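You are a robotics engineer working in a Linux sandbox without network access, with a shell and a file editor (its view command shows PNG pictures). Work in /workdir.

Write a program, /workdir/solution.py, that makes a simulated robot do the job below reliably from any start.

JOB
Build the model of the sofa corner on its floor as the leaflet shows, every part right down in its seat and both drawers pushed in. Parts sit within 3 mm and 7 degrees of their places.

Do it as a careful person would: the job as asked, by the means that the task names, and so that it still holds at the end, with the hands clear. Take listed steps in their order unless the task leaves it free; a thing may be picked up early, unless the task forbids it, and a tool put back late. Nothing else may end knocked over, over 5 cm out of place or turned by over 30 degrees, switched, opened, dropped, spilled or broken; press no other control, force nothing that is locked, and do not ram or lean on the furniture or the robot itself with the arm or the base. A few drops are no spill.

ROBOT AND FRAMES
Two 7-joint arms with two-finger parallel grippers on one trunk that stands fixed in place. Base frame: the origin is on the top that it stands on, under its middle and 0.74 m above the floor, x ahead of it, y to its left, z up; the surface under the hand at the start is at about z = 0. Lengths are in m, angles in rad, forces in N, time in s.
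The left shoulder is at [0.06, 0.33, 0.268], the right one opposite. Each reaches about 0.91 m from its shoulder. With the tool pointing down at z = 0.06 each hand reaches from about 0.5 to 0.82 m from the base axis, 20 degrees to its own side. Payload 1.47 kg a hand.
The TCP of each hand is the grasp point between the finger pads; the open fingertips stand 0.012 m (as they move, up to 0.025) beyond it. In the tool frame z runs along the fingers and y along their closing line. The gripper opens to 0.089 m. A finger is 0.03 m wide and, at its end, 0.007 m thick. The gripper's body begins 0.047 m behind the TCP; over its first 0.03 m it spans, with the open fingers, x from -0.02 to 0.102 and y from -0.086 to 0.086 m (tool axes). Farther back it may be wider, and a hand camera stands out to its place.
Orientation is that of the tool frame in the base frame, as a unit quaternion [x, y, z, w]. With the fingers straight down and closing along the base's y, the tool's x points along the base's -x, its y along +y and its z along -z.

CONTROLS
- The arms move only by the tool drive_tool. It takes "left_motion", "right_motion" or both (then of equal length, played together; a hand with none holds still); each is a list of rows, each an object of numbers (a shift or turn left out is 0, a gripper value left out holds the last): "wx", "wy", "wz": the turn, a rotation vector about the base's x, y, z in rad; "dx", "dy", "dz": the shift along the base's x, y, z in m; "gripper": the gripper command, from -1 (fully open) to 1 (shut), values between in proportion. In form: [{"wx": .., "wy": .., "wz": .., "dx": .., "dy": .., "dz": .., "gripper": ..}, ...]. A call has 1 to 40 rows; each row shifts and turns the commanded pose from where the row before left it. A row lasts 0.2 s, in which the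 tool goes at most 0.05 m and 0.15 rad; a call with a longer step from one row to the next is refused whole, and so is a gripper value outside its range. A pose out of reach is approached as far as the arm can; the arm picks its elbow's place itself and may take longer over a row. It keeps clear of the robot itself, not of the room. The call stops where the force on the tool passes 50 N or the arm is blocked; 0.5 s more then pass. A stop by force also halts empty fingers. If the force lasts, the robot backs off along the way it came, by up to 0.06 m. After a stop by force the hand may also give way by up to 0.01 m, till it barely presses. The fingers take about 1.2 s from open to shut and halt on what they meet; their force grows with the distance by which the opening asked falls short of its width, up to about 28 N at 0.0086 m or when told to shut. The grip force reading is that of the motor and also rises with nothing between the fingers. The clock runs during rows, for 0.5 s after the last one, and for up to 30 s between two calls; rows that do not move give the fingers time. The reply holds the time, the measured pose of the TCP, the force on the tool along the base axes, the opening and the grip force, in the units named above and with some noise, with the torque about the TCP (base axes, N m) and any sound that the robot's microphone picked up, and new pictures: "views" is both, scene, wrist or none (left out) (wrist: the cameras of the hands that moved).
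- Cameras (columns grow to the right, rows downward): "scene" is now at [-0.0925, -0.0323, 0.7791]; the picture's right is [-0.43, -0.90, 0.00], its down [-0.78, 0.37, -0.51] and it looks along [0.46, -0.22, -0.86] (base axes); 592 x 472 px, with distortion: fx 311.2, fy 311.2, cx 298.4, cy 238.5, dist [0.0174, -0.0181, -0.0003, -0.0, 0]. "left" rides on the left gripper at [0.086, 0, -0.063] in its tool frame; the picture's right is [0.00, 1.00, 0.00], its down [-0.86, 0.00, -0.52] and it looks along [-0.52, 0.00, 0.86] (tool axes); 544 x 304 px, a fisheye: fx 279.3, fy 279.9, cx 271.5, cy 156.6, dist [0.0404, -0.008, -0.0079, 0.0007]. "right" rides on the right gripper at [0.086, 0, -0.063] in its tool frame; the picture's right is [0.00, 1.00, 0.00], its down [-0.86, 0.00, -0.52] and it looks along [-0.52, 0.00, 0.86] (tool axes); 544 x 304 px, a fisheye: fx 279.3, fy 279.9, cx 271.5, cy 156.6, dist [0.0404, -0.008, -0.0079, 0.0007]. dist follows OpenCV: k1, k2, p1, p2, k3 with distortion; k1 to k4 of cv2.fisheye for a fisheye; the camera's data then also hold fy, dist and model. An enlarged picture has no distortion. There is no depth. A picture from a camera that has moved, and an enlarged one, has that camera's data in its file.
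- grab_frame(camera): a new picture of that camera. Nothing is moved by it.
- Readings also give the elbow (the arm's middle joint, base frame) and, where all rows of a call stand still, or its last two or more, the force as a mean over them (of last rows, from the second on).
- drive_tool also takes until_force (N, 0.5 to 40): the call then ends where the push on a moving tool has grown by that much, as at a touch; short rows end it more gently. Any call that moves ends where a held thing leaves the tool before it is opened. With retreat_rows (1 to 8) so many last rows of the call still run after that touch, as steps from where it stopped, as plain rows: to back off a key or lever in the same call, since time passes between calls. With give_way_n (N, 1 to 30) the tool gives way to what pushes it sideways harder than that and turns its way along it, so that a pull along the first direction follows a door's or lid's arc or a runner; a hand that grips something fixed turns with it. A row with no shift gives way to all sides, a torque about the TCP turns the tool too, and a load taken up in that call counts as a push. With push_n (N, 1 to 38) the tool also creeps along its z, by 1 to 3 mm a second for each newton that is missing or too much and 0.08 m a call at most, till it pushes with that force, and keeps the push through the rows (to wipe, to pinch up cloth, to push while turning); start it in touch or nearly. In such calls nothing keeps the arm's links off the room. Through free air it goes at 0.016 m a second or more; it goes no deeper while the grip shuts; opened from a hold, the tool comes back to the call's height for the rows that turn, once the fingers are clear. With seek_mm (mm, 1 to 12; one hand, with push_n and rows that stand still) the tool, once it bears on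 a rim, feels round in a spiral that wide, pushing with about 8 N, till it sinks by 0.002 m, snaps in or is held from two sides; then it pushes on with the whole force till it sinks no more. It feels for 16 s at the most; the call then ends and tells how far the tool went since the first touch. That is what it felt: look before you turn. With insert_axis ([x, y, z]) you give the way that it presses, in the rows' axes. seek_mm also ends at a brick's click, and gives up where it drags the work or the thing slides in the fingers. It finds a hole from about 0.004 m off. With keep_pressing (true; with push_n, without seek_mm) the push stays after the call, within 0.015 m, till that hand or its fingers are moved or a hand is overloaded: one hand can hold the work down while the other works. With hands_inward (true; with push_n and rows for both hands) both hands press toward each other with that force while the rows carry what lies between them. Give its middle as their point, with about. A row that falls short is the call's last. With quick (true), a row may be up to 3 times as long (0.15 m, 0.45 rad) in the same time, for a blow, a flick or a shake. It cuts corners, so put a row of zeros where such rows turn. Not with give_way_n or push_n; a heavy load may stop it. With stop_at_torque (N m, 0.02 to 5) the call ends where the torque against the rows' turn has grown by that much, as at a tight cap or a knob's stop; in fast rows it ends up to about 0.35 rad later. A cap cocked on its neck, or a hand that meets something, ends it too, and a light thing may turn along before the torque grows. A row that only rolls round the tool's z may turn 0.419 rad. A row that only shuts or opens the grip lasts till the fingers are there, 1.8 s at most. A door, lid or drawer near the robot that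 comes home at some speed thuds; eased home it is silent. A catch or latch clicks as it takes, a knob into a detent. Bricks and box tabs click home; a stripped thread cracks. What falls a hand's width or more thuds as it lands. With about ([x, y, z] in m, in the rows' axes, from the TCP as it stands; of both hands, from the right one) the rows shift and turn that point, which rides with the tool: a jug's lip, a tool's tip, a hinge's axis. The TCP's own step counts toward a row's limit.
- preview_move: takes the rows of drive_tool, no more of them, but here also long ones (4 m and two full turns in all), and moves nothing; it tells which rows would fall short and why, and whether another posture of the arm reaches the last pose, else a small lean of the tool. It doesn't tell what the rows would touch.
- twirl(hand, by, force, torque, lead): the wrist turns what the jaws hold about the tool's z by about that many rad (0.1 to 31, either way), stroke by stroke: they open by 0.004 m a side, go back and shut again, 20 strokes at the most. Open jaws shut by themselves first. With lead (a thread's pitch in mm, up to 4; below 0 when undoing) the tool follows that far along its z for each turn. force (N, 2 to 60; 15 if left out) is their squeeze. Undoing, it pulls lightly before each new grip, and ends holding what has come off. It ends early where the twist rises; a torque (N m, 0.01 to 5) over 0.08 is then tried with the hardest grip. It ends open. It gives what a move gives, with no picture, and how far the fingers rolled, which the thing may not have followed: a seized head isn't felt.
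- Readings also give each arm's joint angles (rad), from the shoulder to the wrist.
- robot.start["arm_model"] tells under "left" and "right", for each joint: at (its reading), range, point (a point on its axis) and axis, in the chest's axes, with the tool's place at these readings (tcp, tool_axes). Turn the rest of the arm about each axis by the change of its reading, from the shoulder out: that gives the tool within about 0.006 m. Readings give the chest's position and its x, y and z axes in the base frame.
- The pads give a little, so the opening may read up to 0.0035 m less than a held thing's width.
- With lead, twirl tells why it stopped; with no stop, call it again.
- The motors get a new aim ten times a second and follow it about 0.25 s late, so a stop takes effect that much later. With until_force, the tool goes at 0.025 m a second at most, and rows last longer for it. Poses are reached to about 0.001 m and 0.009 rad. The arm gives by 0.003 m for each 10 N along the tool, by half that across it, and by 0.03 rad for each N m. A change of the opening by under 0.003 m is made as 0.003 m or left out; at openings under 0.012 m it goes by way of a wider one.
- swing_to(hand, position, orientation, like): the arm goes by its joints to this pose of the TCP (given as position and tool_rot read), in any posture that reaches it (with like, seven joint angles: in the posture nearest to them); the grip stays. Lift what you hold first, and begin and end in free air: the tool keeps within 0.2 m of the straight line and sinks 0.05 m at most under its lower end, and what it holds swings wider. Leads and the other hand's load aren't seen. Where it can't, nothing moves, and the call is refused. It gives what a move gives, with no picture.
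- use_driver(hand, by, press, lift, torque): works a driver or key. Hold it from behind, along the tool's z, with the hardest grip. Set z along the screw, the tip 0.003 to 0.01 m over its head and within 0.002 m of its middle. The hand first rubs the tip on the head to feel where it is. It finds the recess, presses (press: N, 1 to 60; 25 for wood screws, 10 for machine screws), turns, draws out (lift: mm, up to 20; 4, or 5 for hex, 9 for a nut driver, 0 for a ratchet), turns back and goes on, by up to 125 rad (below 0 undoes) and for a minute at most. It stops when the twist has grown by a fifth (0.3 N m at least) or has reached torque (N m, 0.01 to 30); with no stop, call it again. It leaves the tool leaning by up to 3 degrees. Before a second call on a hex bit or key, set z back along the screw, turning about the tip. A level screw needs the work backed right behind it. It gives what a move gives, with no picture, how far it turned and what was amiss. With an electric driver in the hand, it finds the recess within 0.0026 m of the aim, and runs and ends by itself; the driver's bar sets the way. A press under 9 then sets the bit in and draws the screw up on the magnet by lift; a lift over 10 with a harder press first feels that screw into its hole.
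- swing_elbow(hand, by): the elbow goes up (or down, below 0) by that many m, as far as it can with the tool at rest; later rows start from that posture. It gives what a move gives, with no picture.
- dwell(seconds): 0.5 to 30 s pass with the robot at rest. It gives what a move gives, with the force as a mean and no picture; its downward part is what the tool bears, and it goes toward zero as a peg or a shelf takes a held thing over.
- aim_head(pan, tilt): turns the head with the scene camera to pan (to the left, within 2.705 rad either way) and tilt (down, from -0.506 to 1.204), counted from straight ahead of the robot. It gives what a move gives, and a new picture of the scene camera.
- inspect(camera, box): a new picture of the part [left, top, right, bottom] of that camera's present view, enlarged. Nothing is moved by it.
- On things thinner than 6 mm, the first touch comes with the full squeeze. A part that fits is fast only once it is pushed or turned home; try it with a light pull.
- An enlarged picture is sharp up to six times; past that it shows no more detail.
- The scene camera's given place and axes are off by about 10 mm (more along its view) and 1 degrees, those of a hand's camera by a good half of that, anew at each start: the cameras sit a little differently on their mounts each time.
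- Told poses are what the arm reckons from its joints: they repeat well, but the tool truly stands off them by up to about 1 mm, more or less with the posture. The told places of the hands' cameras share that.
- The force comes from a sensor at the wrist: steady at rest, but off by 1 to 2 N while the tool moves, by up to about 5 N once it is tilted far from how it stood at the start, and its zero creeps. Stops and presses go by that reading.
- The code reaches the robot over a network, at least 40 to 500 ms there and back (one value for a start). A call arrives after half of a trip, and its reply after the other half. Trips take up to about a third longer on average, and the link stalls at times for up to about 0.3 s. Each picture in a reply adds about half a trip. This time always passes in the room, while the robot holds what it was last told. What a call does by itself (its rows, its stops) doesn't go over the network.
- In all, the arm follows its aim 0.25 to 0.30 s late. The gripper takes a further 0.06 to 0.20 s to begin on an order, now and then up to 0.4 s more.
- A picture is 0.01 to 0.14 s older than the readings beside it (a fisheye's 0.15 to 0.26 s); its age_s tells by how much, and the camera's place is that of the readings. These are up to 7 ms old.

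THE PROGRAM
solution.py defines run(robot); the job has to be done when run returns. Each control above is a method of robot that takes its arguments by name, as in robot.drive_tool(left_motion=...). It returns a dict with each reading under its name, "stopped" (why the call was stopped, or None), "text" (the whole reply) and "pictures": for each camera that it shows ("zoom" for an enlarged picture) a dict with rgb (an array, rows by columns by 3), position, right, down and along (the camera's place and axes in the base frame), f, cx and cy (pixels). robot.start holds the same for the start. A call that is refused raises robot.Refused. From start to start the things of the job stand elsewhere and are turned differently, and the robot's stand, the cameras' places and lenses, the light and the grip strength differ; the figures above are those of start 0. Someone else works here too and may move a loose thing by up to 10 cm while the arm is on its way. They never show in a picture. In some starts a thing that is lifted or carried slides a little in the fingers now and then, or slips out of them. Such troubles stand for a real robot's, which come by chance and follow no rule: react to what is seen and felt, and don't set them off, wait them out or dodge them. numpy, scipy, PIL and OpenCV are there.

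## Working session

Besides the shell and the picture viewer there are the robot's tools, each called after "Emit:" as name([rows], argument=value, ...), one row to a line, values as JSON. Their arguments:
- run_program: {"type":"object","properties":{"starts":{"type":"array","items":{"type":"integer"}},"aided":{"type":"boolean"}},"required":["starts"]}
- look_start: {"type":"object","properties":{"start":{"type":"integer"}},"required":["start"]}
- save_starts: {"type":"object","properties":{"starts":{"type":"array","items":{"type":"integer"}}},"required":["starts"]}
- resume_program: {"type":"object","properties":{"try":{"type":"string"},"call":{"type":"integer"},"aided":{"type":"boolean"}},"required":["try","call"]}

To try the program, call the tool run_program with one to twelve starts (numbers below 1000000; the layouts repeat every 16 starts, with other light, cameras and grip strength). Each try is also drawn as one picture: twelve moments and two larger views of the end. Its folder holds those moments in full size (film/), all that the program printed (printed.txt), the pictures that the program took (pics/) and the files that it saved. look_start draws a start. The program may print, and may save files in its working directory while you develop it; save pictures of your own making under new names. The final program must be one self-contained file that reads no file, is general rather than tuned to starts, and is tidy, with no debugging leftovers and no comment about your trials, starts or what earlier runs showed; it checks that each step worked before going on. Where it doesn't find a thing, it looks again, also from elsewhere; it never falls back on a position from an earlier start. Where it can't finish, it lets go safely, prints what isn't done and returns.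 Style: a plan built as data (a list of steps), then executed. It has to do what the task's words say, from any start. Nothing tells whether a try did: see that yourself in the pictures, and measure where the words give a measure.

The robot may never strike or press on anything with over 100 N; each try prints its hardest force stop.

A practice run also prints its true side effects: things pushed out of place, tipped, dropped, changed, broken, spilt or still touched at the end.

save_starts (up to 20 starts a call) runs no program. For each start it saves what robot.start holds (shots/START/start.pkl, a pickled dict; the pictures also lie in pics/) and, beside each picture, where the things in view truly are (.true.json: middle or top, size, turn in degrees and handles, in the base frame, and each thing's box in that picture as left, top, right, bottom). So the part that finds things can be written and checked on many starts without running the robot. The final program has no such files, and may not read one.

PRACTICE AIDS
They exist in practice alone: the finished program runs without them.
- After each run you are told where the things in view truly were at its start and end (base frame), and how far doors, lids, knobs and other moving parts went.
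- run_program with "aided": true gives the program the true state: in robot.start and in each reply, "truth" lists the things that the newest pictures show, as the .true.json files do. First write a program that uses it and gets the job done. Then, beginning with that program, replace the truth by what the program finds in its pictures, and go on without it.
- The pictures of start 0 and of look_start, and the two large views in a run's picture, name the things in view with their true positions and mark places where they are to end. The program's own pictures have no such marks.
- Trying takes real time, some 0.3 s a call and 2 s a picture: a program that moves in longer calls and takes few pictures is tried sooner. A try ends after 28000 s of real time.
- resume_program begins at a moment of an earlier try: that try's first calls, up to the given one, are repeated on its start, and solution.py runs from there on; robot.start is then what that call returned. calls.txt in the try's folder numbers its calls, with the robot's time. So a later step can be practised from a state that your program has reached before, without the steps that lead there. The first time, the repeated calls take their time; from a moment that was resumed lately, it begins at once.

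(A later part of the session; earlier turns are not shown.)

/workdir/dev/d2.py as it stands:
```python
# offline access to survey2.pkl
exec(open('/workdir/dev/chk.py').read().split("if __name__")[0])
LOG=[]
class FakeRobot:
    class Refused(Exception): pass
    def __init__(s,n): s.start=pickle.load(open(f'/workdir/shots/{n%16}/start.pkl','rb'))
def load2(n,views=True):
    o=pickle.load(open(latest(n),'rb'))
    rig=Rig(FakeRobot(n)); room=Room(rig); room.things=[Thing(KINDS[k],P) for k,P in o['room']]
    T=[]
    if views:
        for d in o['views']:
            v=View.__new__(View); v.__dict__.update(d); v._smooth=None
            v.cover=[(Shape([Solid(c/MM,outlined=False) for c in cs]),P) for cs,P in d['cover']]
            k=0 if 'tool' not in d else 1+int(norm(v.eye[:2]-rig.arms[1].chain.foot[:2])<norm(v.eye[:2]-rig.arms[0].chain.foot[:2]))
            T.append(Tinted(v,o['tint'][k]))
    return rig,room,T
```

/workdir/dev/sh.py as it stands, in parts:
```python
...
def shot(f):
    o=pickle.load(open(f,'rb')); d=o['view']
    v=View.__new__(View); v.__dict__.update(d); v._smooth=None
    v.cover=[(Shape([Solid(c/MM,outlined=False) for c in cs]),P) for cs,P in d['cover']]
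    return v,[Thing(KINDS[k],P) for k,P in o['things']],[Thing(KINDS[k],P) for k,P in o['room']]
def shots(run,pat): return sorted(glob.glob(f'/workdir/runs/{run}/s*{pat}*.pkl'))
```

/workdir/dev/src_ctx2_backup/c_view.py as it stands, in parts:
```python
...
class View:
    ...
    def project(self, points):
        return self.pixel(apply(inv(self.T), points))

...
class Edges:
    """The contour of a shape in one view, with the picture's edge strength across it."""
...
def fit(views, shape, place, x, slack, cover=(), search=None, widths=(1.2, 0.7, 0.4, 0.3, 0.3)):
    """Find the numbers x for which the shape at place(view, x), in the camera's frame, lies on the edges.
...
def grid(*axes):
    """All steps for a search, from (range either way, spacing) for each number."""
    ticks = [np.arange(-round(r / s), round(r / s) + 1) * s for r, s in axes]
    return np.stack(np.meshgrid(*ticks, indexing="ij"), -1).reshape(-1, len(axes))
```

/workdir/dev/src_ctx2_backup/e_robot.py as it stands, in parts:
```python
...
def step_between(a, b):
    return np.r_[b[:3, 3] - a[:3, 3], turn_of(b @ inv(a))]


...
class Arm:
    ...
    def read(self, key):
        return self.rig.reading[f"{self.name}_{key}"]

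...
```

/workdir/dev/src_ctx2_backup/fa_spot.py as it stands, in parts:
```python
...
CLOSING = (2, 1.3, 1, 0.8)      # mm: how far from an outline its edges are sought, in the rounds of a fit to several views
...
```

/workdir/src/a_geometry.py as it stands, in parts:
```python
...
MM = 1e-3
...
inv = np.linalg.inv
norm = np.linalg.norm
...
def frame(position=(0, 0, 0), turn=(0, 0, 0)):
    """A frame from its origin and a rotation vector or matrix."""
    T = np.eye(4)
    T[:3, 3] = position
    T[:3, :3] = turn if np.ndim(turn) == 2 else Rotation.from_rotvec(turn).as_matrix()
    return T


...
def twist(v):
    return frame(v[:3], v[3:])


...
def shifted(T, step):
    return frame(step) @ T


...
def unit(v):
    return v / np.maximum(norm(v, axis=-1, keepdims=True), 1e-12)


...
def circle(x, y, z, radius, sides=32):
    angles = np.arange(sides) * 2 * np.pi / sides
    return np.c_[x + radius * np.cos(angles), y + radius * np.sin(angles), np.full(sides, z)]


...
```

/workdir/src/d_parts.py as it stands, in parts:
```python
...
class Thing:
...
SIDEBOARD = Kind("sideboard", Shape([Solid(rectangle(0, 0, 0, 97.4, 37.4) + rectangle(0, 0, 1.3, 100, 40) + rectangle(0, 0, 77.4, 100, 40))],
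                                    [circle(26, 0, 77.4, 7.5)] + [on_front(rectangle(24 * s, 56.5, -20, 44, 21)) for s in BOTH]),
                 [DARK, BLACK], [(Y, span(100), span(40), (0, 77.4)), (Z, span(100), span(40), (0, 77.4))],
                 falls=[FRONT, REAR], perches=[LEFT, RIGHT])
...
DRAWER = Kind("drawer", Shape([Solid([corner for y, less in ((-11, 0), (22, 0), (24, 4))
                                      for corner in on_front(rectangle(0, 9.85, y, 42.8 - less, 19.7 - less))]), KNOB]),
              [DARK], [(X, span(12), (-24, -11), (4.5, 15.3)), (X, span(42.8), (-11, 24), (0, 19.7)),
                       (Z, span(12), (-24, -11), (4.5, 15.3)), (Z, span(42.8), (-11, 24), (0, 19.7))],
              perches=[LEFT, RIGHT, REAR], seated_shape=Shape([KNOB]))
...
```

```bash
cd /workdir; cat src/k_plan.py; sed -n 95,215p src/d_parts.py
```

```text
# ---------------------------------------------------------------------------
# The plan, in the leaflet's order
# ---------------------------------------------------------------------------

@dataclass(eq=False)
class Step:
    name: str
    kind: Kind
    carrier: Kind           # the part that holds the seat
    seat: tuple             # where the part's origin ends, in the carrier's frame (mm)
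    travel: tuple           # its way from the mouth of the seat to the end (mm)


INTO_FLOOR, ONTO_PINS = (0, 0, -10), (0, 0, -7.8)
PLAN = [
    Step("rear left leg", LEG, FLOOR, (-66, 17, 20), INTO_FLOOR),
    Step("rear right leg", LEG, FLOOR, (66, 17, 20), INTO_FLOOR),
    Step("front left leg", LEG, FLOOR, (-66, -17, 20), INTO_FLOOR),
    Step("front right leg", LEG, FLOOR, (66, -17, 20), INTO_FLOOR),
    Step("sofa base", BASE, FLOOR, (0, 0, 52), (0, 0, -6.6)),
    Step("left seat pad", PAD, BASE, (-32.7, -8.2, 16), ONTO_PINS),
    Step("right seat pad", PAD, BASE, (32.7, -8.2, 16), ONTO_PINS),
    Step("sofa back", BACK, BASE, (0, 21.2, 16), ONTO_PINS),
    Step("left armrest", ARMREST, BASE, (-75.2, -8.2, 16), ONTO_PINS),
    Step("right armrest", ARMREST, BASE, (75.2, -8.2, 16), ONTO_PINS),
    Step("left trestle", TRESTLE, FLOOR, (-32, -94, 20), INTO_FLOOR),
    Step("right trestle", TRESTLE, FLOOR, (32, -94, 20), INTO_FLOOR),
    Step("table top", TOP, FLOOR, (0, -94, 62), (0, 0, -8.6)),
    Step("lamp stand", STAND, FLOOR, (-120, 22, 20), INTO_FLOOR),
    Step("lampshade", SHADE, STAND, (0, 0, 100), (0, 0, -12)),
    Step("sideboard", SIDEBOARD, FLOOR, (152, 26, 20), INTO_FLOOR),
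    Step("vase", VASE, SIDEBOARD, (26, 0, 70.4), (0, 0, -7)),
    Step("left drawer", DRAWER, SIDEBOARD, (-24, -9, 46.6), (0, 35, 0)),
    Step("right drawer", DRAWER, SIDEBOARD, (24, -9, 46.6), (0, 35, 0)),
    Step("window", WINDOW, FLOOR, (0, 66, 20), INTO_FLOOR),
]

ATTEMPTS = 26           # looks and carries for one step
WATCHFUL = 6            # in so many of them, other loose parts are also checked on the way


class Unfinished(Exception):
    """A step can't be done."""


class Builder:
    """Works through the plan."""

    def __init__(self, robot):
        self.rig = Rig(robot)
        self.room = Room(self.rig)
        self.mover = Mover(self.rig, self.room)
        self.surveyor = Surveyor(self.rig, self.room, self.mover)
        self.planner = Planner(self.room, self.mover)
        self.worker = Worker(self.room, self.mover)
        self.done = {}          # for each step that is done, the part in its seat
        self.attempts = collections.Counter()
        self.handled = False    # whether a part has been handled since the model was last looked over
        self.shaken = False     # whether something may have knocked the model since then

    def get_ready(self):
        self.surveyor.find_floor()
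        self.surveyor.calibrate_hands()
        self.surveyor.calibrate_head()
        self.surveyor.find_leaflet()
        self.surveyor.survey()

    @property
    def undone(self):
        return [step for step in PLAN if step.name not in self.done]

    def target(self, step):
        carrier = self.room.of(step.carrier)[0].pose
        return Target(carrier @ frame(np.array(step.seat) * MM), step.kind.turns, carrier[:3, :3] @ np.array(step.travel) * MM)

    def open_steps(self, kind):
        """The steps not yet done for parts of this kind whose seats are there to be filled."""
        return [step for step in self.undone if step.kind is kind
                and (step.carrier is FLOOR or any(thing.seated for thing in self.room.of(step.carrier)))]

    def fetch(self, carry, watchful):
        """Pick a part up and bring it to just before its landing."""
        self.worker.approach(carry)
        for thing in self.surveyor.absent([self.surveyor.hand_view(carry.arm)]) if watchful else ():
            raise Lost(thing, "has been moved")
        self.worker.pick(carry)
        self.worker.bring(carry)

    def advance(self, step, watchful):
        """Take a part to the seat, or make it easier to take there."""
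        if not self.room.loose(step.kind):
            self.surveyor.take_stock()
        parts, target = self.room.loose(step.kind), self.target(step)
        if not parts:
            raise Unfinished(f"no {step.kind.name} is to be seen")
        for thing in parts:
            if thing.doubt:
                self.surveyor.settle_doubt(thing)
        self.handled = True
        carry = self.planner.choose(parts, target)
        say(carry and carry.purpose, carry and describe(carry), "to", carry and carry.landing[:3, 3] * 1e3, carry and carry.landing[2, :3])
        if not carry:
            self.planner.begin(bold=True)
            raise Lost(parts[0], "can't be taken as it was seen")
        if carry.purpose == "shove":
            self.worker.approach(carry)
            self.worker.shove(carry)
            self.room.sought.append(carry.thing)
            return
        self.fetch(carry, watchful)
        if carry.purpose == "seat":
            self.worker.seat(carry, self.room.of(step.carrier)[0], target.entry)
            self.note_seated(carry.thing)
        else:
            self.worker.set_down(carry, carry.landing, carry.release)

    def note_seated(self, thing):
        """Count the step as done in whose seat the thing stands, if there is one."""
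        for step in self.open_steps(thing.kind):
            pose = in_place(thing, self.target(step))
            if pose is not None:
                thing.pose, thing.seated, self.done[step.name] = pose, True, thing

    def recover(self, lost):
        """Find a part again, in a seat near where it was lost or elsewhere."""
        seats = [self.target(step) for step in self.open_steps(lost.kind)]
        self.surveyor.look_again(lost, min(seats, key=lambda seat: norm(seat.pose[:3, 3] - lost.pose[:3, 3]), default=None))
        for thing in self.room.loose(lost.kind):
            self.note_seated(thing)

    def review(self):
        """Look the model over, and take the parts that seem to have left their seats off the list of what is done."""
        gone = self.surveyor.unseated()
        self.handled = self.shaken = False
        for step in reversed(PLAN):
            if self.done.get(step.name) in gone:
                print(f"{step.name}: it needs a closer look.")
                self.done[step.name].seated = False
                self.room.sought.append(self.done.pop(step.name))

    def attempt(self, step):
        """Do the next thing that is needed for this step."""
        self.attempts[step.name] += 1
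        if self.attempts[step.name] > ATTEMPTS:
            raise Unfinished(f"the {step.name} could not be put in its seat")
        mark(self, step)
        try:
            self.worker.free_hand()
            if self.room.sought:
                self.recover(self.room.sought[-1])
            elif self.shaken and self.done:
                self.review()
            else:
                self.advance(step, self.attempts[step.name] <= WATCHFUL)
        except Trouble as trouble:
            print(f"{step.name}: {trouble}.")
            say("TROUBLE", trouble)
            self.planner.failures += trouble.blame
            self.shaken |= isinstance(trouble, Disturbed)
            if isinstance(trouble, Lost):
                self.shaken |= self.room.floor.lies_under(trouble.thing.middle, 0.1)
                self.room.sought.append(trouble.thing)

    def build(self):
        """Work on the first step that isn't done, till a last look bears out that all are."""
        self.get_ready()
        while self.undone:
            step = self.undone[0]
            self.planner.begin()
            if step.kind in self.surveyor.missing():
                self.room.sought.append(Thing(step.kind, self.target(step).pose))
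            while self.undone[:1] == [step]:
                self.attempt(step)
            if self.handled and not self.undone:
                self.review()

    def withdraw(self):
        """Put down what is held, and take both hands away from the work."""
        for action in (self.worker.free_hand, self.mover.park_both):
            try:
                action()
            except Trouble as trouble:
                print(f"While withdrawing: {trouble}.")


def run(robot):
    builder = Builder(robot)
    ROOM[0] = builder.room
    try:
        builder.build()
    except (Trouble, Unfinished) as trouble:
        print(f"Stopped: {trouble}.")
    builder.withdraw()
    finish(builder)
    undone = ", ".join(step.name for step in builder.undone)
    print(f"Not done: {undone}." if undone else "The model is built.")
def on_front(outline):
    """An outline drawn on a level face, stood up so that it faces the front."""
    return np.array(outline)[:, [0, 2, 1]]


FRONT, REAR, LEFT, RIGHT, HEAD = (0, -1, 0), (0, 1, 0), (-1, 0, 0), (1, 0, 0), (0, 0, 1)
BASE_PINS = [(s * x, y) for s in BOTH for x, y in ((14.7, -8.2), (50.7, -8.2), (75.2, -19.2), (75.2, 2.8), (55, 21.2))]
BUTTONS = [on_front(circle(6.43 * k, z, -7.35, 1.95, 8)) for k in range(-9, 10, 2) for z in (24.9, 38.9)]

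FLOOR = Kind("floor", Shape(
    [box((-150, 210), (-140, 80), (0, 30), outlined=False)],
    [circle(66 * i, 17 * j, 30, 4.45, 16) for i in BOTH for j in BOTH]
    + [rectangle(32 * i, -94, 30, 12.65, 48.6) for i in BOTH]
    + [rectangle(0, 66, 30, 200.9, 12.75), rectangle(152, 26, 30, 100.8, 40.7), circle(-120, 22, 30, 16.3)]))
LANDMARKS = Shape(FLOOR.shape.solids, FLOOR.shape.holes, [rectangle(30, -30, 30, 360, 220), rectangle(-1.4, -50, 30.4, 187, 164.2)])
LEG = Kind("leg", Shape([turned([(0, 3.2), (1, 4.15), (10.6, 4.15)]), turned([(10.6, 4.3), (22.2, 6.5), (32.1, 6.5)]),
                         pin(0, 0, 32.1, 39, 3.5)]),
           [BEECH], [(X, span(13), span(4), (22.2, 32.1)), (Z, span(6), span(6), (0, 39))], ROUND, falls=[FRONT])
BASE = Kind("base", Shape([box(span(167.8), span(57.8), (0, 16), rounded=3)] + [pin(x, y, 16, 23.8) for x, y in BASE_PINS],
                          sockets(*itertools.product((-66, 66), (-17, 17)))),
            [YELLOW], [(Y, span(162), span(57.8), (2.5, 13.5))], perches=[HEAD, LEFT, RIGHT])
PAD = cushion("pad", (63.8, 40.8, 13.9), (X, Y), sockets((-18, 0), (18, 0)), turns=2, falls=[HEAD], perches=[FRONT, REAR])
BACK = cushion("back", (167.8, 14.7, 50), (Y, Z), BUTTONS + sockets((-55, 0), (55, 0)),
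               falls=[FRONT, REAR], perches=[LEFT, RIGHT])
ARMREST = cushion("armrest", (16.9, 40.8, 32.2), (X, Y, Z), sockets((0, -11), (0, 11)),
                  turns=2, falls=[RIGHT], perches=[FRONT, REAR, HEAD])
TRESTLE = Kind("trestle", Shape([box(span(12), span(48), (0, 12.5)), box(span(12), span(48), (34, 41.4)), pin(0, 0, 41.4, 50)]
                                + [box(span(12), span(4.9, 21.55 * s), (12.5, 34)) for s in BOTH]),
               [GREY], [(Y, span(12), span(48), (0, 41.4)), (X, span(12), span(48), (34, 41.4))], 2,
               falls=[RIGHT], perches=[FRONT], mirrors=True)
TOP = Kind("table top", Shape([box(span(103.7), span(53.6), (0, 8.5))]),
           [GREEN], [(Y, span(103.7), span(53.6), (0, 8.5))], 2)
STAND = Kind("lamp stand", Shape([turned([(0, 14.2), (2, 15.75), (11.9, 15.75)], creases=True), turned([(82, 5.9), (100, 5.9)], creases=True),
                                  turned([(11.9, 11), (64, 6)], outlined=False), turned([(64, 6), (82, 4.5)], outlined=False),
                                  pin(0, 0, 100, 112)]),
             [BRASS], [(X, span(11.8), span(4), (82, 100)), (X, span(31.5), span(4), (2, 11.9))], ROUND, falls=[FRONT])
SHADE = Kind("lampshade", Shape([turned([(0, 18), (27, 17.1)], creases=True)], sockets((0, 0))),
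             [GREY], [(X, span(35.5), span(4), (0, 27)), (Z, span(24), span(24), (0, 27))], ROUND, falls=[FRONT, HEAD])
SIDEBOARD = Kind("sideboard", Shape([Solid(rectangle(0, 0, 0, 97.4, 37.4) + rectangle(0, 0, 1.3, 100, 40) + rectangle(0, 0, 77.4, 100, 40))],
                                    [circle(26, 0, 77.4, 7.5)] + [on_front(rectangle(24 * s, 56.5, -20, 44, 21)) for s in BOTH]),
                 [DARK, BLACK], [(Y, span(100), span(40), (0, 77.4)), (Z, span(100), span(40), (0, 77.4))],
                 falls=[FRONT, REAR], perches=[LEFT, RIGHT])
SIDEBOARD_TOP = Shape([box(span(100), span(40), (76.4, 77.4), outlined=False)], marks=[rectangle(0, 0, 77.4, 100, 40)])
VASE = Kind("vase", Shape([turned([(0, 6.7), (8.2, 6.7)]), turned([(8.2, 7), (13.6, 9.5), (23.8, 9.5), (30.5, 4.7)]),
                           turned([(30.5, 4.7), (36.8, 5.85)], creases=True)]),
            [TEAL], [(X, span(19), span(4), (13.6, 23.8)), (Z, span(8), span(8), (0, 36.8))], ROUND, falls=[FRONT])
KNOB = box(span(12), (-24, -11), (4.5, 15.3))
DRAWER = Kind("drawer", Shape([Solid([corner for y, less in ((-11, 0), (22, 0), (24, 4))
                                      for corner in on_front(rectangle(0, 9.85, y, 42.8 - less, 19.7 - less))]), KNOB]),
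              [DARK], [(X, span(12), (-24, -11), (4.5, 15.3)), (X, span(42.8), (-11, 24), (0, 19.7)),
                       (Z, span(12), (-24, -11), (4.5, 15.3)), (Z, span(42.8), (-11, 24), (0, 19.7))],
              perches=[LEFT, RIGHT, REAR], seated_shape=Shape([KNOB]))
WINDOW = Kind("window", Shape([box(span(200), span(12), (0, 139))]),
              [GREY, BLUE], [(Y, span(200), span(12), (0, 139))], 2, perches=[FRONT])
WINDOW.rests[0] = upright(0, 0, 6.5 * MM)

WINDOW_RACK = Kind("window rack", Shape([box(span(220), span(40), (0, 16))]), [BROWN], turns=2)
LEG_RACK = Kind("leg rack", Shape([box(span(160), span(40), (0, 16))], [circle(20 * k, 0, 16, 4.9, 12) for k in (-3, -1, 1, 3)]),
                [BROWN], turns=2)
LEAFLET = Kind("leaflet", Shape([Solid([(210 * s, y + t, z) for s in BOTH for y, z in ((0, 0), (151, 262)) for t in (0, 4)], False)]))
LEAFLET.blocks = np.vstack([carried(frame(turn=(-30 * DEG, 0, 0)), [block(span(432), (-6, 10), (0, 310))]),
                            [block(span(428), (-10, 175), (0, 12)), block(span(300), (80, 175), (0, 140))]])
```

```bash
cd /workdir; cat dev/sh.py dev/q7.py dev/y4.py; cat dev/x7.py; ls runs/042_start35 | grep -E "again.*pkl" | tr '\n' ' '; grep -E "^(at seat|caught)" runs/042_start35/log.txt
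```

```text
# load debug shots
exec(open('/workdir/dev/d2.py').read())
def shot(f):
    o=pickle.load(open(f,'rb')); d=o['view']
    v=View.__new__(View); v.__dict__.update(d); v._smooth=None
    v.cover=[(Shape([Solid(c/MM,outlined=False) for c in cs]),P) for cs,P in d['cover']]
    return v,[Thing(KINDS[k],P) for k,P in o['things']],[Thing(KINDS[k],P) for k,P in o['room']]
def shots(run,pat): return sorted(glob.glob(f'/workdir/runs/{run}/s*{pat}*.pkl'))
exec(open('/workdir/dev/sh.py').read())
def say(*a): print(*a)
def tinted_of(fs,n):
    out=[]
    for f in fs:
        v,th,room=shot(f); out.append(v)
    fl=[t for t in room if t.kind is FLOOR][0]
    tint=table_tint(out,fl.pose)
    rig=Rig(FakeRobot(n)); R=Room(rig); R.things=room
    return [Tinted(v,tint) for v in out],R
if __name__=='__main__':
    T,R=tinted_of(shots('021_start2','again')[:3],2)
    t0=time.time(); 
    for t in discover(LEG,1,T,R,True): print(t.middle*1e3,t.pose[2,:3],yaw_of(t.pose)/DEG,t.info)
    print(time.time()-t0,[(round(m,2),(t.middle*1e3).round()) for m,t in LOG[-1][1]])
exec(open('/workdir/dev/q7.py').read().split("if __name__")[0])
def case(run,kind,pat,k=0):
    fs=shots(run,pat)[3*k:3*k+3]
    T,R=tinted_of(fs,int(run.split('start')[1])%16)
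    R.things=[t for t in R.things if t.kind is not kind or kind in (LEG,DRAWER)]
    st=pickle.load(open(fs[0],'rb'))['state']
    seated={tuple(np.round(p[:3,3],4)) for n,p,s,*_ in st['things'] if s}
    for t in R.things: t.seated=tuple(np.round(t.pose[:3,3],4)) in seated
    cover=R.cover()
    props=proposals(kind,T,cover,R.supports())
    print(run,kind.name,len(props))
    tried=[]
    for sc,t in props:
        if any(alike(t,u,7*MM,20*DEG) for u in tried): continue
        tried.append(t)
        if len(tried)>LIMIT: break
        worst=min(R.things,key=lambda o:clearance(t.blocks,o.blocks))
        c0=clearance(t.blocks,R.filled(kind))
        m,u=appraise(t,T,cover,fallen=True)
        w2=min(R.things,key=lambda o:clearance(u.blocks,o.blocks))
        print('  %.2f'%sc,(t.middle*1e3).round(),t.pose[2,:3].round(1),'%s %.0f'%(worst.kind.name,c0*1e3),'-> %.2f'%m,(u.middle*1e3).round(),u.pose[2,:3].round(2),getattr(u,'info',None),'%s %.0f'%(w2.kind.name,1e3*clearance(u.blocks,R.filled(kind))))
    return T,R
LIMIT=5
def say(*a): pass
if __name__=='__main__':
    T,R=case('041_start31',SIDEBOARD,'againsideboard')
    L=R.of(LEAFLET)[0]; print('leaflet',L.pose[:3,3]*1e3)
    case('040_start40',SIDEBOARD,'againsideboard',len(shots('040_start40','againsideboard'))//3-1)
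    case('041_start33',SIDEBOARD,'againsideboard')
    case('041_start38',SIDEBOARD,'againsideboard',len(shots('041_start38','againsideboard'))//3-1)
import pickle,time,base64,zlib
LOG=[]
np.set_printoptions(precision=2,suppress=True,linewidth=170)
OUT=open('log.txt','w')
def say(*a):
    OUT.write(' '.join(f'{x:.2f}' if isinstance(x,float) else str(x) for x in a)+'\n'); OUT.flush()
SHOTS=[0]; TRUTH=[None]; BUILDER=[None]
def show(tag,view,things):
    im=view.rgb[...,::-1].copy()
    for t in things:
        e=Edges(view,t.kind.shape,inv(view.T)@t.pose,0.001)
        for p,k in zip(e.pixels,e.kind): cv2.circle(im,tuple(map(int,np.round(p))),1,[(0,0,255),(255,0,0),(0,255,0)][k],-1)
    SHOTS[0]+=1; name=f's{SHOTS[0]:03d}_{tag}_{things[0].kind.name.replace(" ","") if things else ""}'
    cv2.imwrite(name+'.jpg',im[::-1,::-1])
    pickle.dump(dict(view=dict({n:x for n,x in view.__dict__.items() if n not in('cover','_smooth')},cover=[([s.corners for s in sh.solids],P) for sh,P in view.cover]),
        things=[(t.kind.name,t.pose) for t in things],room=[(t.kind.name,t.pose) for t in ROOM[0].things],state=state_of(BUILDER[0])),open(name+'.pkl','wb'))
ROOM=[None]
T0=time.time()
def clock(): return round(time.time()-T0)
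def describe(c):
    def tilt(T): return np.copysign(np.arccos(np.clip(-T[2,2],-1,1)),T[2,0])/DEG
    return f'{c.arm.name[0].upper()} {c.thing.kind.name} from {(c.thing.middle*1e3).round()} w{c.width*1e3:.0f} t{tilt(c.grasp):.0f}/{tilt(c.landing@c.hold):.0f} m{(c.opening-c.width)*500:.0f}/{(c.release-c.width)*500:.0f} h{(apply(c.hold,(0,0,fingertip(c.width)))*1e3).round().astype(int).tolist()} so{norm(c.standoff)*1e3:.0f}'
def finish(b):
    fl=b.room.floor
    b.rig.turn_head(float(np.arctan2(fl.middle[1],0.45)),HEAD_TILT); v=b.rig.picture(fl.middle+0.03*UP,4)
    cv2.imwrite('final.jpg',v.rgb[...,::-1])
    pickle.dump([(t.kind.name,t.pose,t.seated) for t in b.room.things],open('room.pkl','wb'))
    say('floor pose',fl.pose[:3,3]*1e3,yaw_of(fl.pose)/DEG); print(clock(),'s')
def state_of(b):
    R=b.room
    return dict(things=[(t.kind.name,t.pose,t.seated,t.doubt,t.fallen) for t in R.things],fixtures=R.fixtures,bounds=R.bounds,wall=R.wall,sides=R.sides,
        done={n:R.things.index(t) for n,t in b.done.items() if t in R.things},lost=[R.things.index(t) for t in R.sought if t in R.things],
        arms=[(a.fix,a.table_tint,a.offsets[:40],a.mount,a.parked) for a in b.rig.arms],centres=[a.centres for a in b.rig.arms],head=(b.rig.head_fix,b.rig.table_tint),time=b.rig.reading['time_s'],truth=TRUTH[0],arm_model=b.rig.robot.start['arm_model'])
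def restore(b,s):
    kinds={k.name:k for k in list(globals().values()) if isinstance(k,Kind)}; R=b.room
    R.things[:]=[Thing(kinds[k],*more) for k,*more in s['things']]
    R.fixtures,R.bounds,R.wall,R.sides=s['fixtures'],s['bounds'],s['wall'],s['sides']
    b.done={n:R.things[i] for n,i in s['done'].items()}; R.sought=[R.things[i] for i in s['lost']]
    for a,x in zip(b.rig.arms,s['arms']): a.fix,a.table_tint,a.offsets,a.mount,a.parked=x
    b.rig.head_fix,b.rig.table_tint=s['head']
    for a,x in zip(b.rig.arms,s.get('centres',())): a.centres=x
def mark(b,step):
    BUILDER[0]=b; t=b.rig.reading['time_s']
    say('==',step.name,'t',t,clock())
    if b.worker.carry is None: pickle.dump(state_of(b),open(f'state_{t:.1f}.pkl','wb'))
_call=Rig.call
def call(self,control,**a):
    r=_call(self,control,**a)
    if r.get('truth'): TRUTH[0]=r['truth']
    return r
Rig.call=call
_ready=Builder.get_ready
def get_ready(self):
    BUILDER[0]=self
    if 'STATE' in globals(): restore(self,pickle.loads(zlib.decompress(base64.b64decode(STATE))))
    else: _ready(self)
Builder.get_ready=get_ready
class Proxy:
    def __init__(s,robot):
        s.r=robot; s.start=dict(robot.start); s.start['arm_model']=pickle.loads(zlib.decompress(base64.b64decode(STATE)))['arm_model']
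        s.start['pictures']={c:robot.grab_frame(camera=c)['pictures'][c] for c in ('scene','left','right')}
        s.start.update({k:v for k,v in robot.dwell(seconds=0.5).items() if k!='pictures'})
    def __getattr__(s,n): return getattr(s.r,n)
_init=Builder.__init__
Builder.__init__=lambda self,robot:_init(self,Proxy(robot) if 'STATE' in globals() else robot)
s025_againdrawer_leg.pkl s026_againdrawer_leg.pkl s027_againdrawer_leg.pkl s045_againdrawer_drawer.pkl s046_againdrawer_drawer.pkl s047_againdrawer_drawer.pkl s055_againdrawer_drawer.pkl s056_againdrawer_drawer.pkl s057_againdrawer_drawer.pkl s067_againdrawer_drawer.pkl s068_againdrawer_drawer.pkl s069_againdrawer_drawer.pkl s092_againvase_vase.pkl s093_againvase_vase.pkl s094_againvase_vase.pkl at seat drawer [ 0.86  0.49  0.16 -0.72  0.78 -2.38] 0.09 0.80
caught [-29.14  -2.34  -4.22  -0.54 -52.33  19.37] 0.49
at seat drawer [-1.01  0.72 -0.49 -0.38  0.04 -3.28] 0.22 1.00
caught [-16.44  -0.98  -0.87 -17.76 -78.43   5.14] 0.72
at seat drawer [-1.4   0.94  0.08 -0.03  2.24 -4.03] 0.22 1.00
caught [-16.49  -0.75  -0.69 -14.26 -92.13   6.31] 0.73
at seat drawer [-2.09 -0.09 -0.05  0.38 -2.37  3.2 ] 0.34 1.00
caught [-14.48  -0.68  -0.55 -10.95  -4.95   5.31] 0.77
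at seat vase [-0.49  0.31  1.52  0.65 -3.34  0.02] 0.30 0.77
caught [   1.02    0.05    5.78 -104.31 -115.7     0.98] 0.34
```

```bash
cd /workdir; cat src/c_view.py
```

```text
# ---------------------------------------------------------------------------
# Pictures, and the fit of shapes to their edges
# ---------------------------------------------------------------------------

class View:
    """A picture with its camera; fix is the camera's true frame in its told one."""

    def __init__(self, picture, fix=np.eye(4), cover=()):
        self.rgb = picture.get("rgb")
        self.size = np.array(self.rgb.shape[1::-1])
        axes = np.array([picture["right"], picture["down"], picture["along"]]).T
        self.told = frame(picture["position"], Rotation.from_matrix(axes).as_matrix())
        self.T = self.told @ fix
        self.focal = np.array([picture["f"], picture.get("fy", picture["f"])])
        self.centre = np.array([picture["cx"], picture["cy"]])
        self.lens, self.dist = picture.get("model"), picture.get("dist")
        self.cover = list(cover)
        self.bounds = np.array([(0, 0), self.size - 1], float)
        self._smooth = None

    @property
    def eye(self):
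        return self.T[:3, 3]

    def pixel(self, local):
        """Pixels of points given in the camera's frame."""
        side, depth = local[..., :2], local[..., 2:]
        if self.lens == "fisheye":
            off = np.maximum(norm(side, axis=-1, keepdims=True), 1e-9)
            angle = np.arctan2(off, depth)
            plane = side / off * angle * np.polyval([*self.dist[3::-1], 1], np.minimum(angle ** 2, 1.7))
        else:
            plane = side / np.maximum(depth, 1e-4)
            if self.lens:
                plane = plane * np.polyval([*self.dist[1::-1], 1], np.minimum(dot(plane, plane), 2))[..., None]
        return plane * self.focal + self.centre

    def project(self, points):
        return self.pixel(apply(inv(self.T), points))

    def holds(self, pixels, margin=0):
        return ((pixels > self.bounds[0] + margin) & (pixels < self.bounds[1] - margin)).all(-1)

    def covered(self, points, cover=()):
        """Which points lie behind the fingers or other known things."""
        hit = np.zeros(len(points), bool)
        for shape, T in [*self.cover, *cover]:
            hit |= shape.blocks(apply(inv(T), self.eye), apply(inv(T), points))
        return hit

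    @property
    def smooth(self):
        if self._smooth is None:
            self._smooth = cv2.GaussianBlur(self.rgb.astype(np.float32), (0, 0), 0.8)
        return self._smooth


def sample(image, pixels):
    pixels = np.atleast_3d(pixels).astype(np.float32) if pixels.ndim == 3 else pixels[None].astype(np.float32)
    return cv2.remap(image, pixels[..., 0], pixels[..., 1], cv2.INTER_LINEAR, borderMode=cv2.BORDER_REPLICATE)


class Edges:
    """The contour of a shape in one view, with the picture's edge strength across it."""

    def __init__(self, view, shape, local, reach, cover=(), count=220):
        eye = inv(local)[:3, 3]
        self.view = view
        self.scale = view.focal[0] / norm(apply(local, shape.middle))
        self.step = max(3 / self.scale, min(shape.radius * 9 / count, 9 / self.scale))
        points, outward, share, kind = shape.contour(eye, self.step)
        pixels = view.pixel(apply(local, points))
        keep = view.holds(pixels, 3)
        ray = unit(points - eye)
        for side in (-1, 1):
            probes = points + side * 0.7 * MM * outward - 1.5 * MM * ray
            keep[keep] = ~view.covered(apply(view.T @ local, probes[keep]), cover)
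        self.seen = share[keep].sum() / max(share.sum(), 1e-9)
        self.points, self.share, self.kind, self.pixels = points[keep], share[keep], kind[keep], pixels[keep]
        tangent = np.cross(outward, ray)[keep]
        along = unit(view.pixel(apply(local, self.points + 1e-4 * tangent)) - self.pixels)
        self.normal = along[:, ::-1] * (1, -1)
        out = view.pixel(apply(local, self.points + 1e-4 * outward[keep])) - self.pixels
        self.normal *= np.sign(dot(self.normal, out))[:, None]
        half = int(reach * self.scale) + 4
        self.offsets = np.arange(-half, half + 1.0)
        self.strength = np.zeros((len(self.points), len(self.offsets)))
        if len(self.points):
            line = self.pixels[:, None] + self.offsets[:, None] * self.normal[:, None]
            colour = sum(sample(view.smooth, line + k * along[:, None]) for k in (-2.0, 0.0, 2.0)) / 3 + 12
            slope = np.gradient(colour, axis=1) / norm(colour.mean(1) + 12, axis=1)[:, None, None]
            shade = dot(slope, unit(colour))
            tint = norm(slope - shade[..., None] * unit(colour), axis=2)
            self.strength = np.hypot(shade, 4 * tint)
            self.strength[self.kind == HOLE] = np.maximum(shade[self.kind == HOLE], 0)

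    def moved(self, local):
        """How far the points go along their normals (pixels) with the shape at another place."""
        return dot(self.view.pixel(apply(local, self.points)) - self.pixels, self.normal)

    def peaks(self, width):
        """Per point the best edge near the contour: its offset and how distinct it is (0 to 1)."""
        s = self.strength
        crest = (s[:, 1:-1] >= s[:, :-2]) & (s[:, 1:-1] > s[:, 2:])
        merit = crest * distinct(s[:, 1:-1]) * np.exp(-0.5 * (self.offsets[1:-1] / width) ** 2)
        rows, best = np.arange(len(s)), merit.argmax(1) + 1
        left, top, right = s[rows, best - 1], s[rows, best], s[rows, best + 1]
        fine = 0.5 * (right - left) / np.maximum(2 * top - left - right, 1e-9)
        return self.offsets[best] + np.clip(fine, -0.5, 0.5), distinct(top) * (merit.max(1) > 0)

    def ridge(self, blur):
        """The edge strength less its surroundings, smoothed by so many pixels."""
        s = distinct(self.strength).astype(np.float32)
        wide = [cv2.GaussianBlur(s, (2 * int(3 * w) + 1, 1), w, borderType=cv2.BORDER_REPLICATE)
                for w in (blur, 3 * blur + 3)]
        return wide[0] - 0.7 * wide[1]


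def distinct(strength):
    return strength ** 2 / (strength ** 2 + 0.016 ** 2)


@dataclass
class Fit:
    x: np.ndarray
    match: float            # share of the contour that lies on an edge of the picture
    seen: float             # share of the contour that is in view
    spread: np.ndarray      # standard error of x
    evidence: float = 0.0   # length of the contour that lies on edges, less that which doesn't (m)


def fit(views, shape, place, x, slack, cover=(), search=None, widths=(1.2, 0.7, 0.4, 0.3, 0.3)):
    """Find the numbers x for which the shape at place(view, x), in the camera's frame, lies on the edges.

    slack tells how far each number may be off, search gives a grid of steps to try first.
    """
    x, slack = np.array(x, float), np.array(slack, float)
    prior = x.copy()

    def linear(reach):
        edges = [Edges(v, shape, place(v, x), reach, cover) for v in views]
        edges = [e for e in edges if len(e.points) > 5]
        rates = [np.stack([e.moved(place(e.view, x + 1e-4 * d)) for d in np.eye(len(x))], 1) / 1e-4 for e in edges]
        return edges, rates

    if search is not None:
        steps, reach, blur = search
        merit = -0.002 * ((steps / slack) ** 2).sum(1)
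        edges, rates = linear(reach)
        for e, rate in zip(edges, rates):
            at = np.clip(np.round(steps @ rate.T - e.offsets[0]), 0, len(e.offsets) - 1).astype(int)
            values = e.ridge(max(1.0, blur * e.scale))[np.arange(len(rate)), at]
            merit += values @ e.share / e.share.sum() / len(edges)
        x += steps[merit.argmax()]
    result = Fit(x, 0.0, 0.0, slack)
    for width in widths:
        edges, rates = linear(3 * width * MM)
        if not edges:
            return Fit(x, 0.0, 0.0, slack)
        soft = np.concatenate([np.full(len(e.points), max(width * MM * e.scale, 1.0)) for e in edges])
        found = [e.peaks(max(width * MM * e.scale, 1.0)) for e in edges]
        offset, clear = (np.concatenate(c) for c in zip(*found))
        share, rate = np.concatenate([e.share for e in edges]), np.vstack(rates)
        step = np.zeros(len(x))
        for _ in range(4):
            weight = 0.3 * share * clear / (1 + ((offset - rate @ step) / (0.7 * soft)) ** 2) ** 2
            hold = (rate.T * weight) @ rate + np.diag(slack ** -2.0)
            step = np.linalg.solve(hold, (rate.T * weight) @ offset + (prior - x) / slack ** 2)
        x = x + step
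        on = clear * (np.abs(offset - rate @ step) < 0.5 + soft)
        length = np.concatenate([e.share * e.step for e in edges])
        result = Fit(x, on @ share / share.sum(), max(e.seen for e in edges), np.sqrt(np.diag(inv(hold))), (2 * on - 1) @ length)
    return result


def grid(*axes):
    """All steps for a search, from (range either way, spacing) for each number."""
    ticks = [np.arange(-round(r / s), round(r / s) + 1) * s for r, s in axes]
    return np.stack(np.meshgrid(*ticks, indexing="ij"), -1).reshape(-1, len(axes))
```

```bash
cd /workdir; cat dev/d2.py | head -30; cat > dev/y8.py <<'EOF'
exec(open('/workdir/dev/q7.py').read().split("if __name__")[0])
def trial(run,k,x=-24):
    fs=shots(run,'againdrawer')[3*k:3*k+3]
    views=[shot(f)[0] for f in fs]; room=shot(fs[0])[2]
    sb=[t for t in room if t.kind is SIDEBOARD][0]
    pose=sb.pose@frame(np.array((x,-9,46.6))*MM); entry=sb.pose[:3,:3]@np.array((0,35,0))*MM
    cover=[(t.kind.shape,t.pose) for t in room if norm(t.pose[:3,3]-pose[:3,3])>0.04 or t.kind is not DRAWER]
    for shape in (DRAWER.seated_shape,DRAWER.shape):
        slack = np.array([3 * MM, 3 * MM, 3 * MM, 0.1, 0.1, 0.05]); tip=0
        steps = grid((2 * MM, 1 * MM), (2 * MM, 1 * MM), (3 * MM, 1 * MM), (tip / 2, 0.02), (tip / 2, 0.02), (0, 1))
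        search, fits = (steps, 4 * MM + tip * DRAWER.shape.radius, 0.8 * MM), []
        for back in np.arange(3 * MM, norm(entry) + 3 * MM, 5 * MM):
            start = shifted(pose, -back * unit(entry))
            found = fit(views, shape, lambda v, x: inv(v.T) @ start @ twist(x), np.zeros(6), slack, cover, search, CLOSING[1:])
            fits.append((found, start @ twist(found.x)))
        found,p=max(fits,key=lambda pair:pair[0].evidence)
        print(run,k,step_between(pose,p)*1e3,round(found.match,2),[(round(f.match,2),round(f.evidence,2)) for f,_ in fits])
    return views,Thing(DRAWER,p)
if __name__=='__main__':
    V,t=trial('042_start40',0)
    ims=[]
    for v in V:
        im=v.rgb[...,::-1].copy(); e=Edges(v,DRAWER.shape,inv(v.T)@t.pose,0.001)
        for p in e.pixels: cv2.circle(im,tuple(map(int,np.round(p))),0,(0,0,255),-1)
        c=v.project(t.middle).astype(int); im=cv2.getRectSubPix(im,(160,160),tuple(map(float,c)))
        ims.append(cv2.resize(im,None,fx=2.5,fy=2.5,interpolation=cv2.INTER_CUBIC))
    cv2.imwrite('pics/m.png',np.hstack(ims))
    for k in range(4): trial('042_start35',k)
EOF
rm -f pics/m.png; python dev/y8.py
```

```text
# offline access to survey2.pkl
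exec(open('/workdir/dev/chk.py').read().split("if __name__")[0])
LOG=[]
class FakeRobot:
    class Refused(Exception): pass
    def __init__(s,n): s.start=pickle.load(open(f'/workdir/shots/{n%16}/start.pkl','rb'))
def load2(n,views=True):
    o=pickle.load(open(latest(n),'rb'))
    rig=Rig(FakeRobot(n)); room=Room(rig); room.things=[Thing(KINDS[k],P) for k,P in o['room']]
    T=[]
    if views:
        for d in o['views']:
            v=View.__new__(View); v.__dict__.update(d); v._smooth=None
            v.cover=[(Shape([Solid(c/MM,outlined=False) for c in cs]),P) for cs,P in d['cover']]
            k=0 if 'tool' not in d else 1+int(norm(v.eye[:2]-rig.arms[1].chain.foot[:2])<norm(v.eye[:2]-rig.arms[0].chain.foot[:2]))
            T.append(Tinted(v,o['tint'][k]))
    return rig,room,T
042_start40 0 [-23.95   0.46  -3.73 -12.76 -78.82  -5.37] 0.56 [(np.float64(0.16), np.float64(-0.09)), (np.float64(0.28), np.float64(-0.1)), (np.float64(0.33), np.float64(-0.08)), (np.float64(0.3), np.float64(-0.09)), (np.float64(0.56), np.float64(0.02)), (np.float64(0.49), np.float64(-0.01)), (np.float64(0.48), np.float64(-0.02))]
042_start40 0 [ -23.76    0.56   -2.88    0.84 -149.89   -4.08] 0.95 [(np.float64(0.37), np.float64(-0.06)), (np.float64(0.27), np.float64(-0.15)), (np.float64(0.4), np.float64(-0.08)), (np.float64(0.46), np.float64(-0.03)), (np.float64(0.95), np.float64(0.42)), (np.float64(0.95), np.float64(0.42)), (np.float64(0.53), np.float64(0.03))]
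042_start35 0 [-29.14  -2.34  -4.22  -0.54 -52.33  19.37] 0.49 [(np.float64(0.14), np.float64(-0.13)), (np.float64(0.14), np.float64(-0.14)), (np.float64(0.23), np.float64(-0.12)), (np.float64(0.29), np.float64(-0.1)), (np.float64(0.26), np.float64(-0.12)), (np.float64(0.49), np.float64(-0.01)), (np.float64(0.45), np.float64(-0.03))]
042_start35 0 [ -24.58   -1.13   -4.7     0.2  -260.52    1.46] 0.92 [(np.float64(0.23), np.float64(-0.15)), (np.float64(0.23), np.float64(-0.22)), (np.float64(0.34), np.float64(-0.14)), (np.float64(0.42), np.float64(-0.07)), (np.float64(0.77), np.float64(0.27)), (np.float64(0.92), np.float64(0.38)), (np.float64(0.47), np.float64(-0.03))]
042_start35 1 [-16.44  -0.98  -0.87 -17.76 -78.43   5.14] 0.72 [(np.float64(0.33), np.float64(-0.06)), (np.float64(0.39), np.float64(-0.04)), (np.float64(0.71), np.float64(0.09)), (np.float64(0.72), np.float64(0.1)), (np.float64(0.62), np.float64(0.06)), (np.float64(0.44), np.float64(-0.03)), (np.float64(0.46), np.float64(-0.02))]
042_start35 1 [-16.45  -0.93  -1.06   0.17 -69.04  -1.35] 0.91 [(np.float64(0.34), np.float64(-0.1)), (np.float64(0.4), np.float64(-0.06)), (np.float64(0.91), np.float64(0.35)), (np.float64(0.91), np.float64(0.35)), (np.float64(0.58), np.float64(0.07)), (np.float64(0.44), np.float64(-0.06)), (np.float64(0.4), np.float64(-0.12))]
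042_start35 2 [-16.49  -0.75  -0.69 -14.26 -92.13   6.31] 0.73 [(np.float64(0.34), np.float64(-0.06)), (np.float64(0.39), np.float64(-0.04)), (np.float64(0.71), np.float64(0.1)), (np.float64(0.73), np.float64(0.1)), (np.float64(0.62), np.float64(0.06)), (np.float64(0.44), np.float64(-0.03)), (np.float64(0.45), np.float64(-0.03))]
042_start35 2 [-16.48  -0.77  -1.04   1.53 -74.44  -0.82] 0.89 [(np.float64(0.34), np.float64(-0.1)), (np.float64(0.46), np.float64(-0.03)), (np.float64(0.89), np.float64(0.34)), (np.float64(0.89), np.float64(0.34)), (np.float64(0.58), np.float64(0.07)), (np.float64(0.43), np.float64(-0.07)), (np.float64(0.39), np.float64(-0.12))]
042_start35 3 [-14.48  -0.68  -0.55 -10.95  -4.95   5.31] 0.77 [(np.float64(0.35), np.float64(-0.05)), (np.float64(0.34), np.float64(-0.06)), (np.float64(0.77), np.float64(0.11)), (np.float64(0.77), np.float64(0.11)), (np.float64(0.39), np.float64(-0.06)), (np.float64(0.48), np.float64(-0.01)), (np.float64(0.37), np.float64(-0.07))]
042_start35 3 [-14.4   -0.58  -0.58  -0.51   1.01   5.67] 0.93 [(np.float64(0.42), np.float64(-0.04)), (np.float64(0.43), np.float64(-0.04)), (np.float64(0.93), np.float64(0.36)), (np.float64(0.93), np.float64(0.36)), (np.float64(0.45), np.float64(-0.05)), (np.float64(0.38), np.float64(-0.12)), (np.float64(0.37), np.float64(-0.15))]
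```

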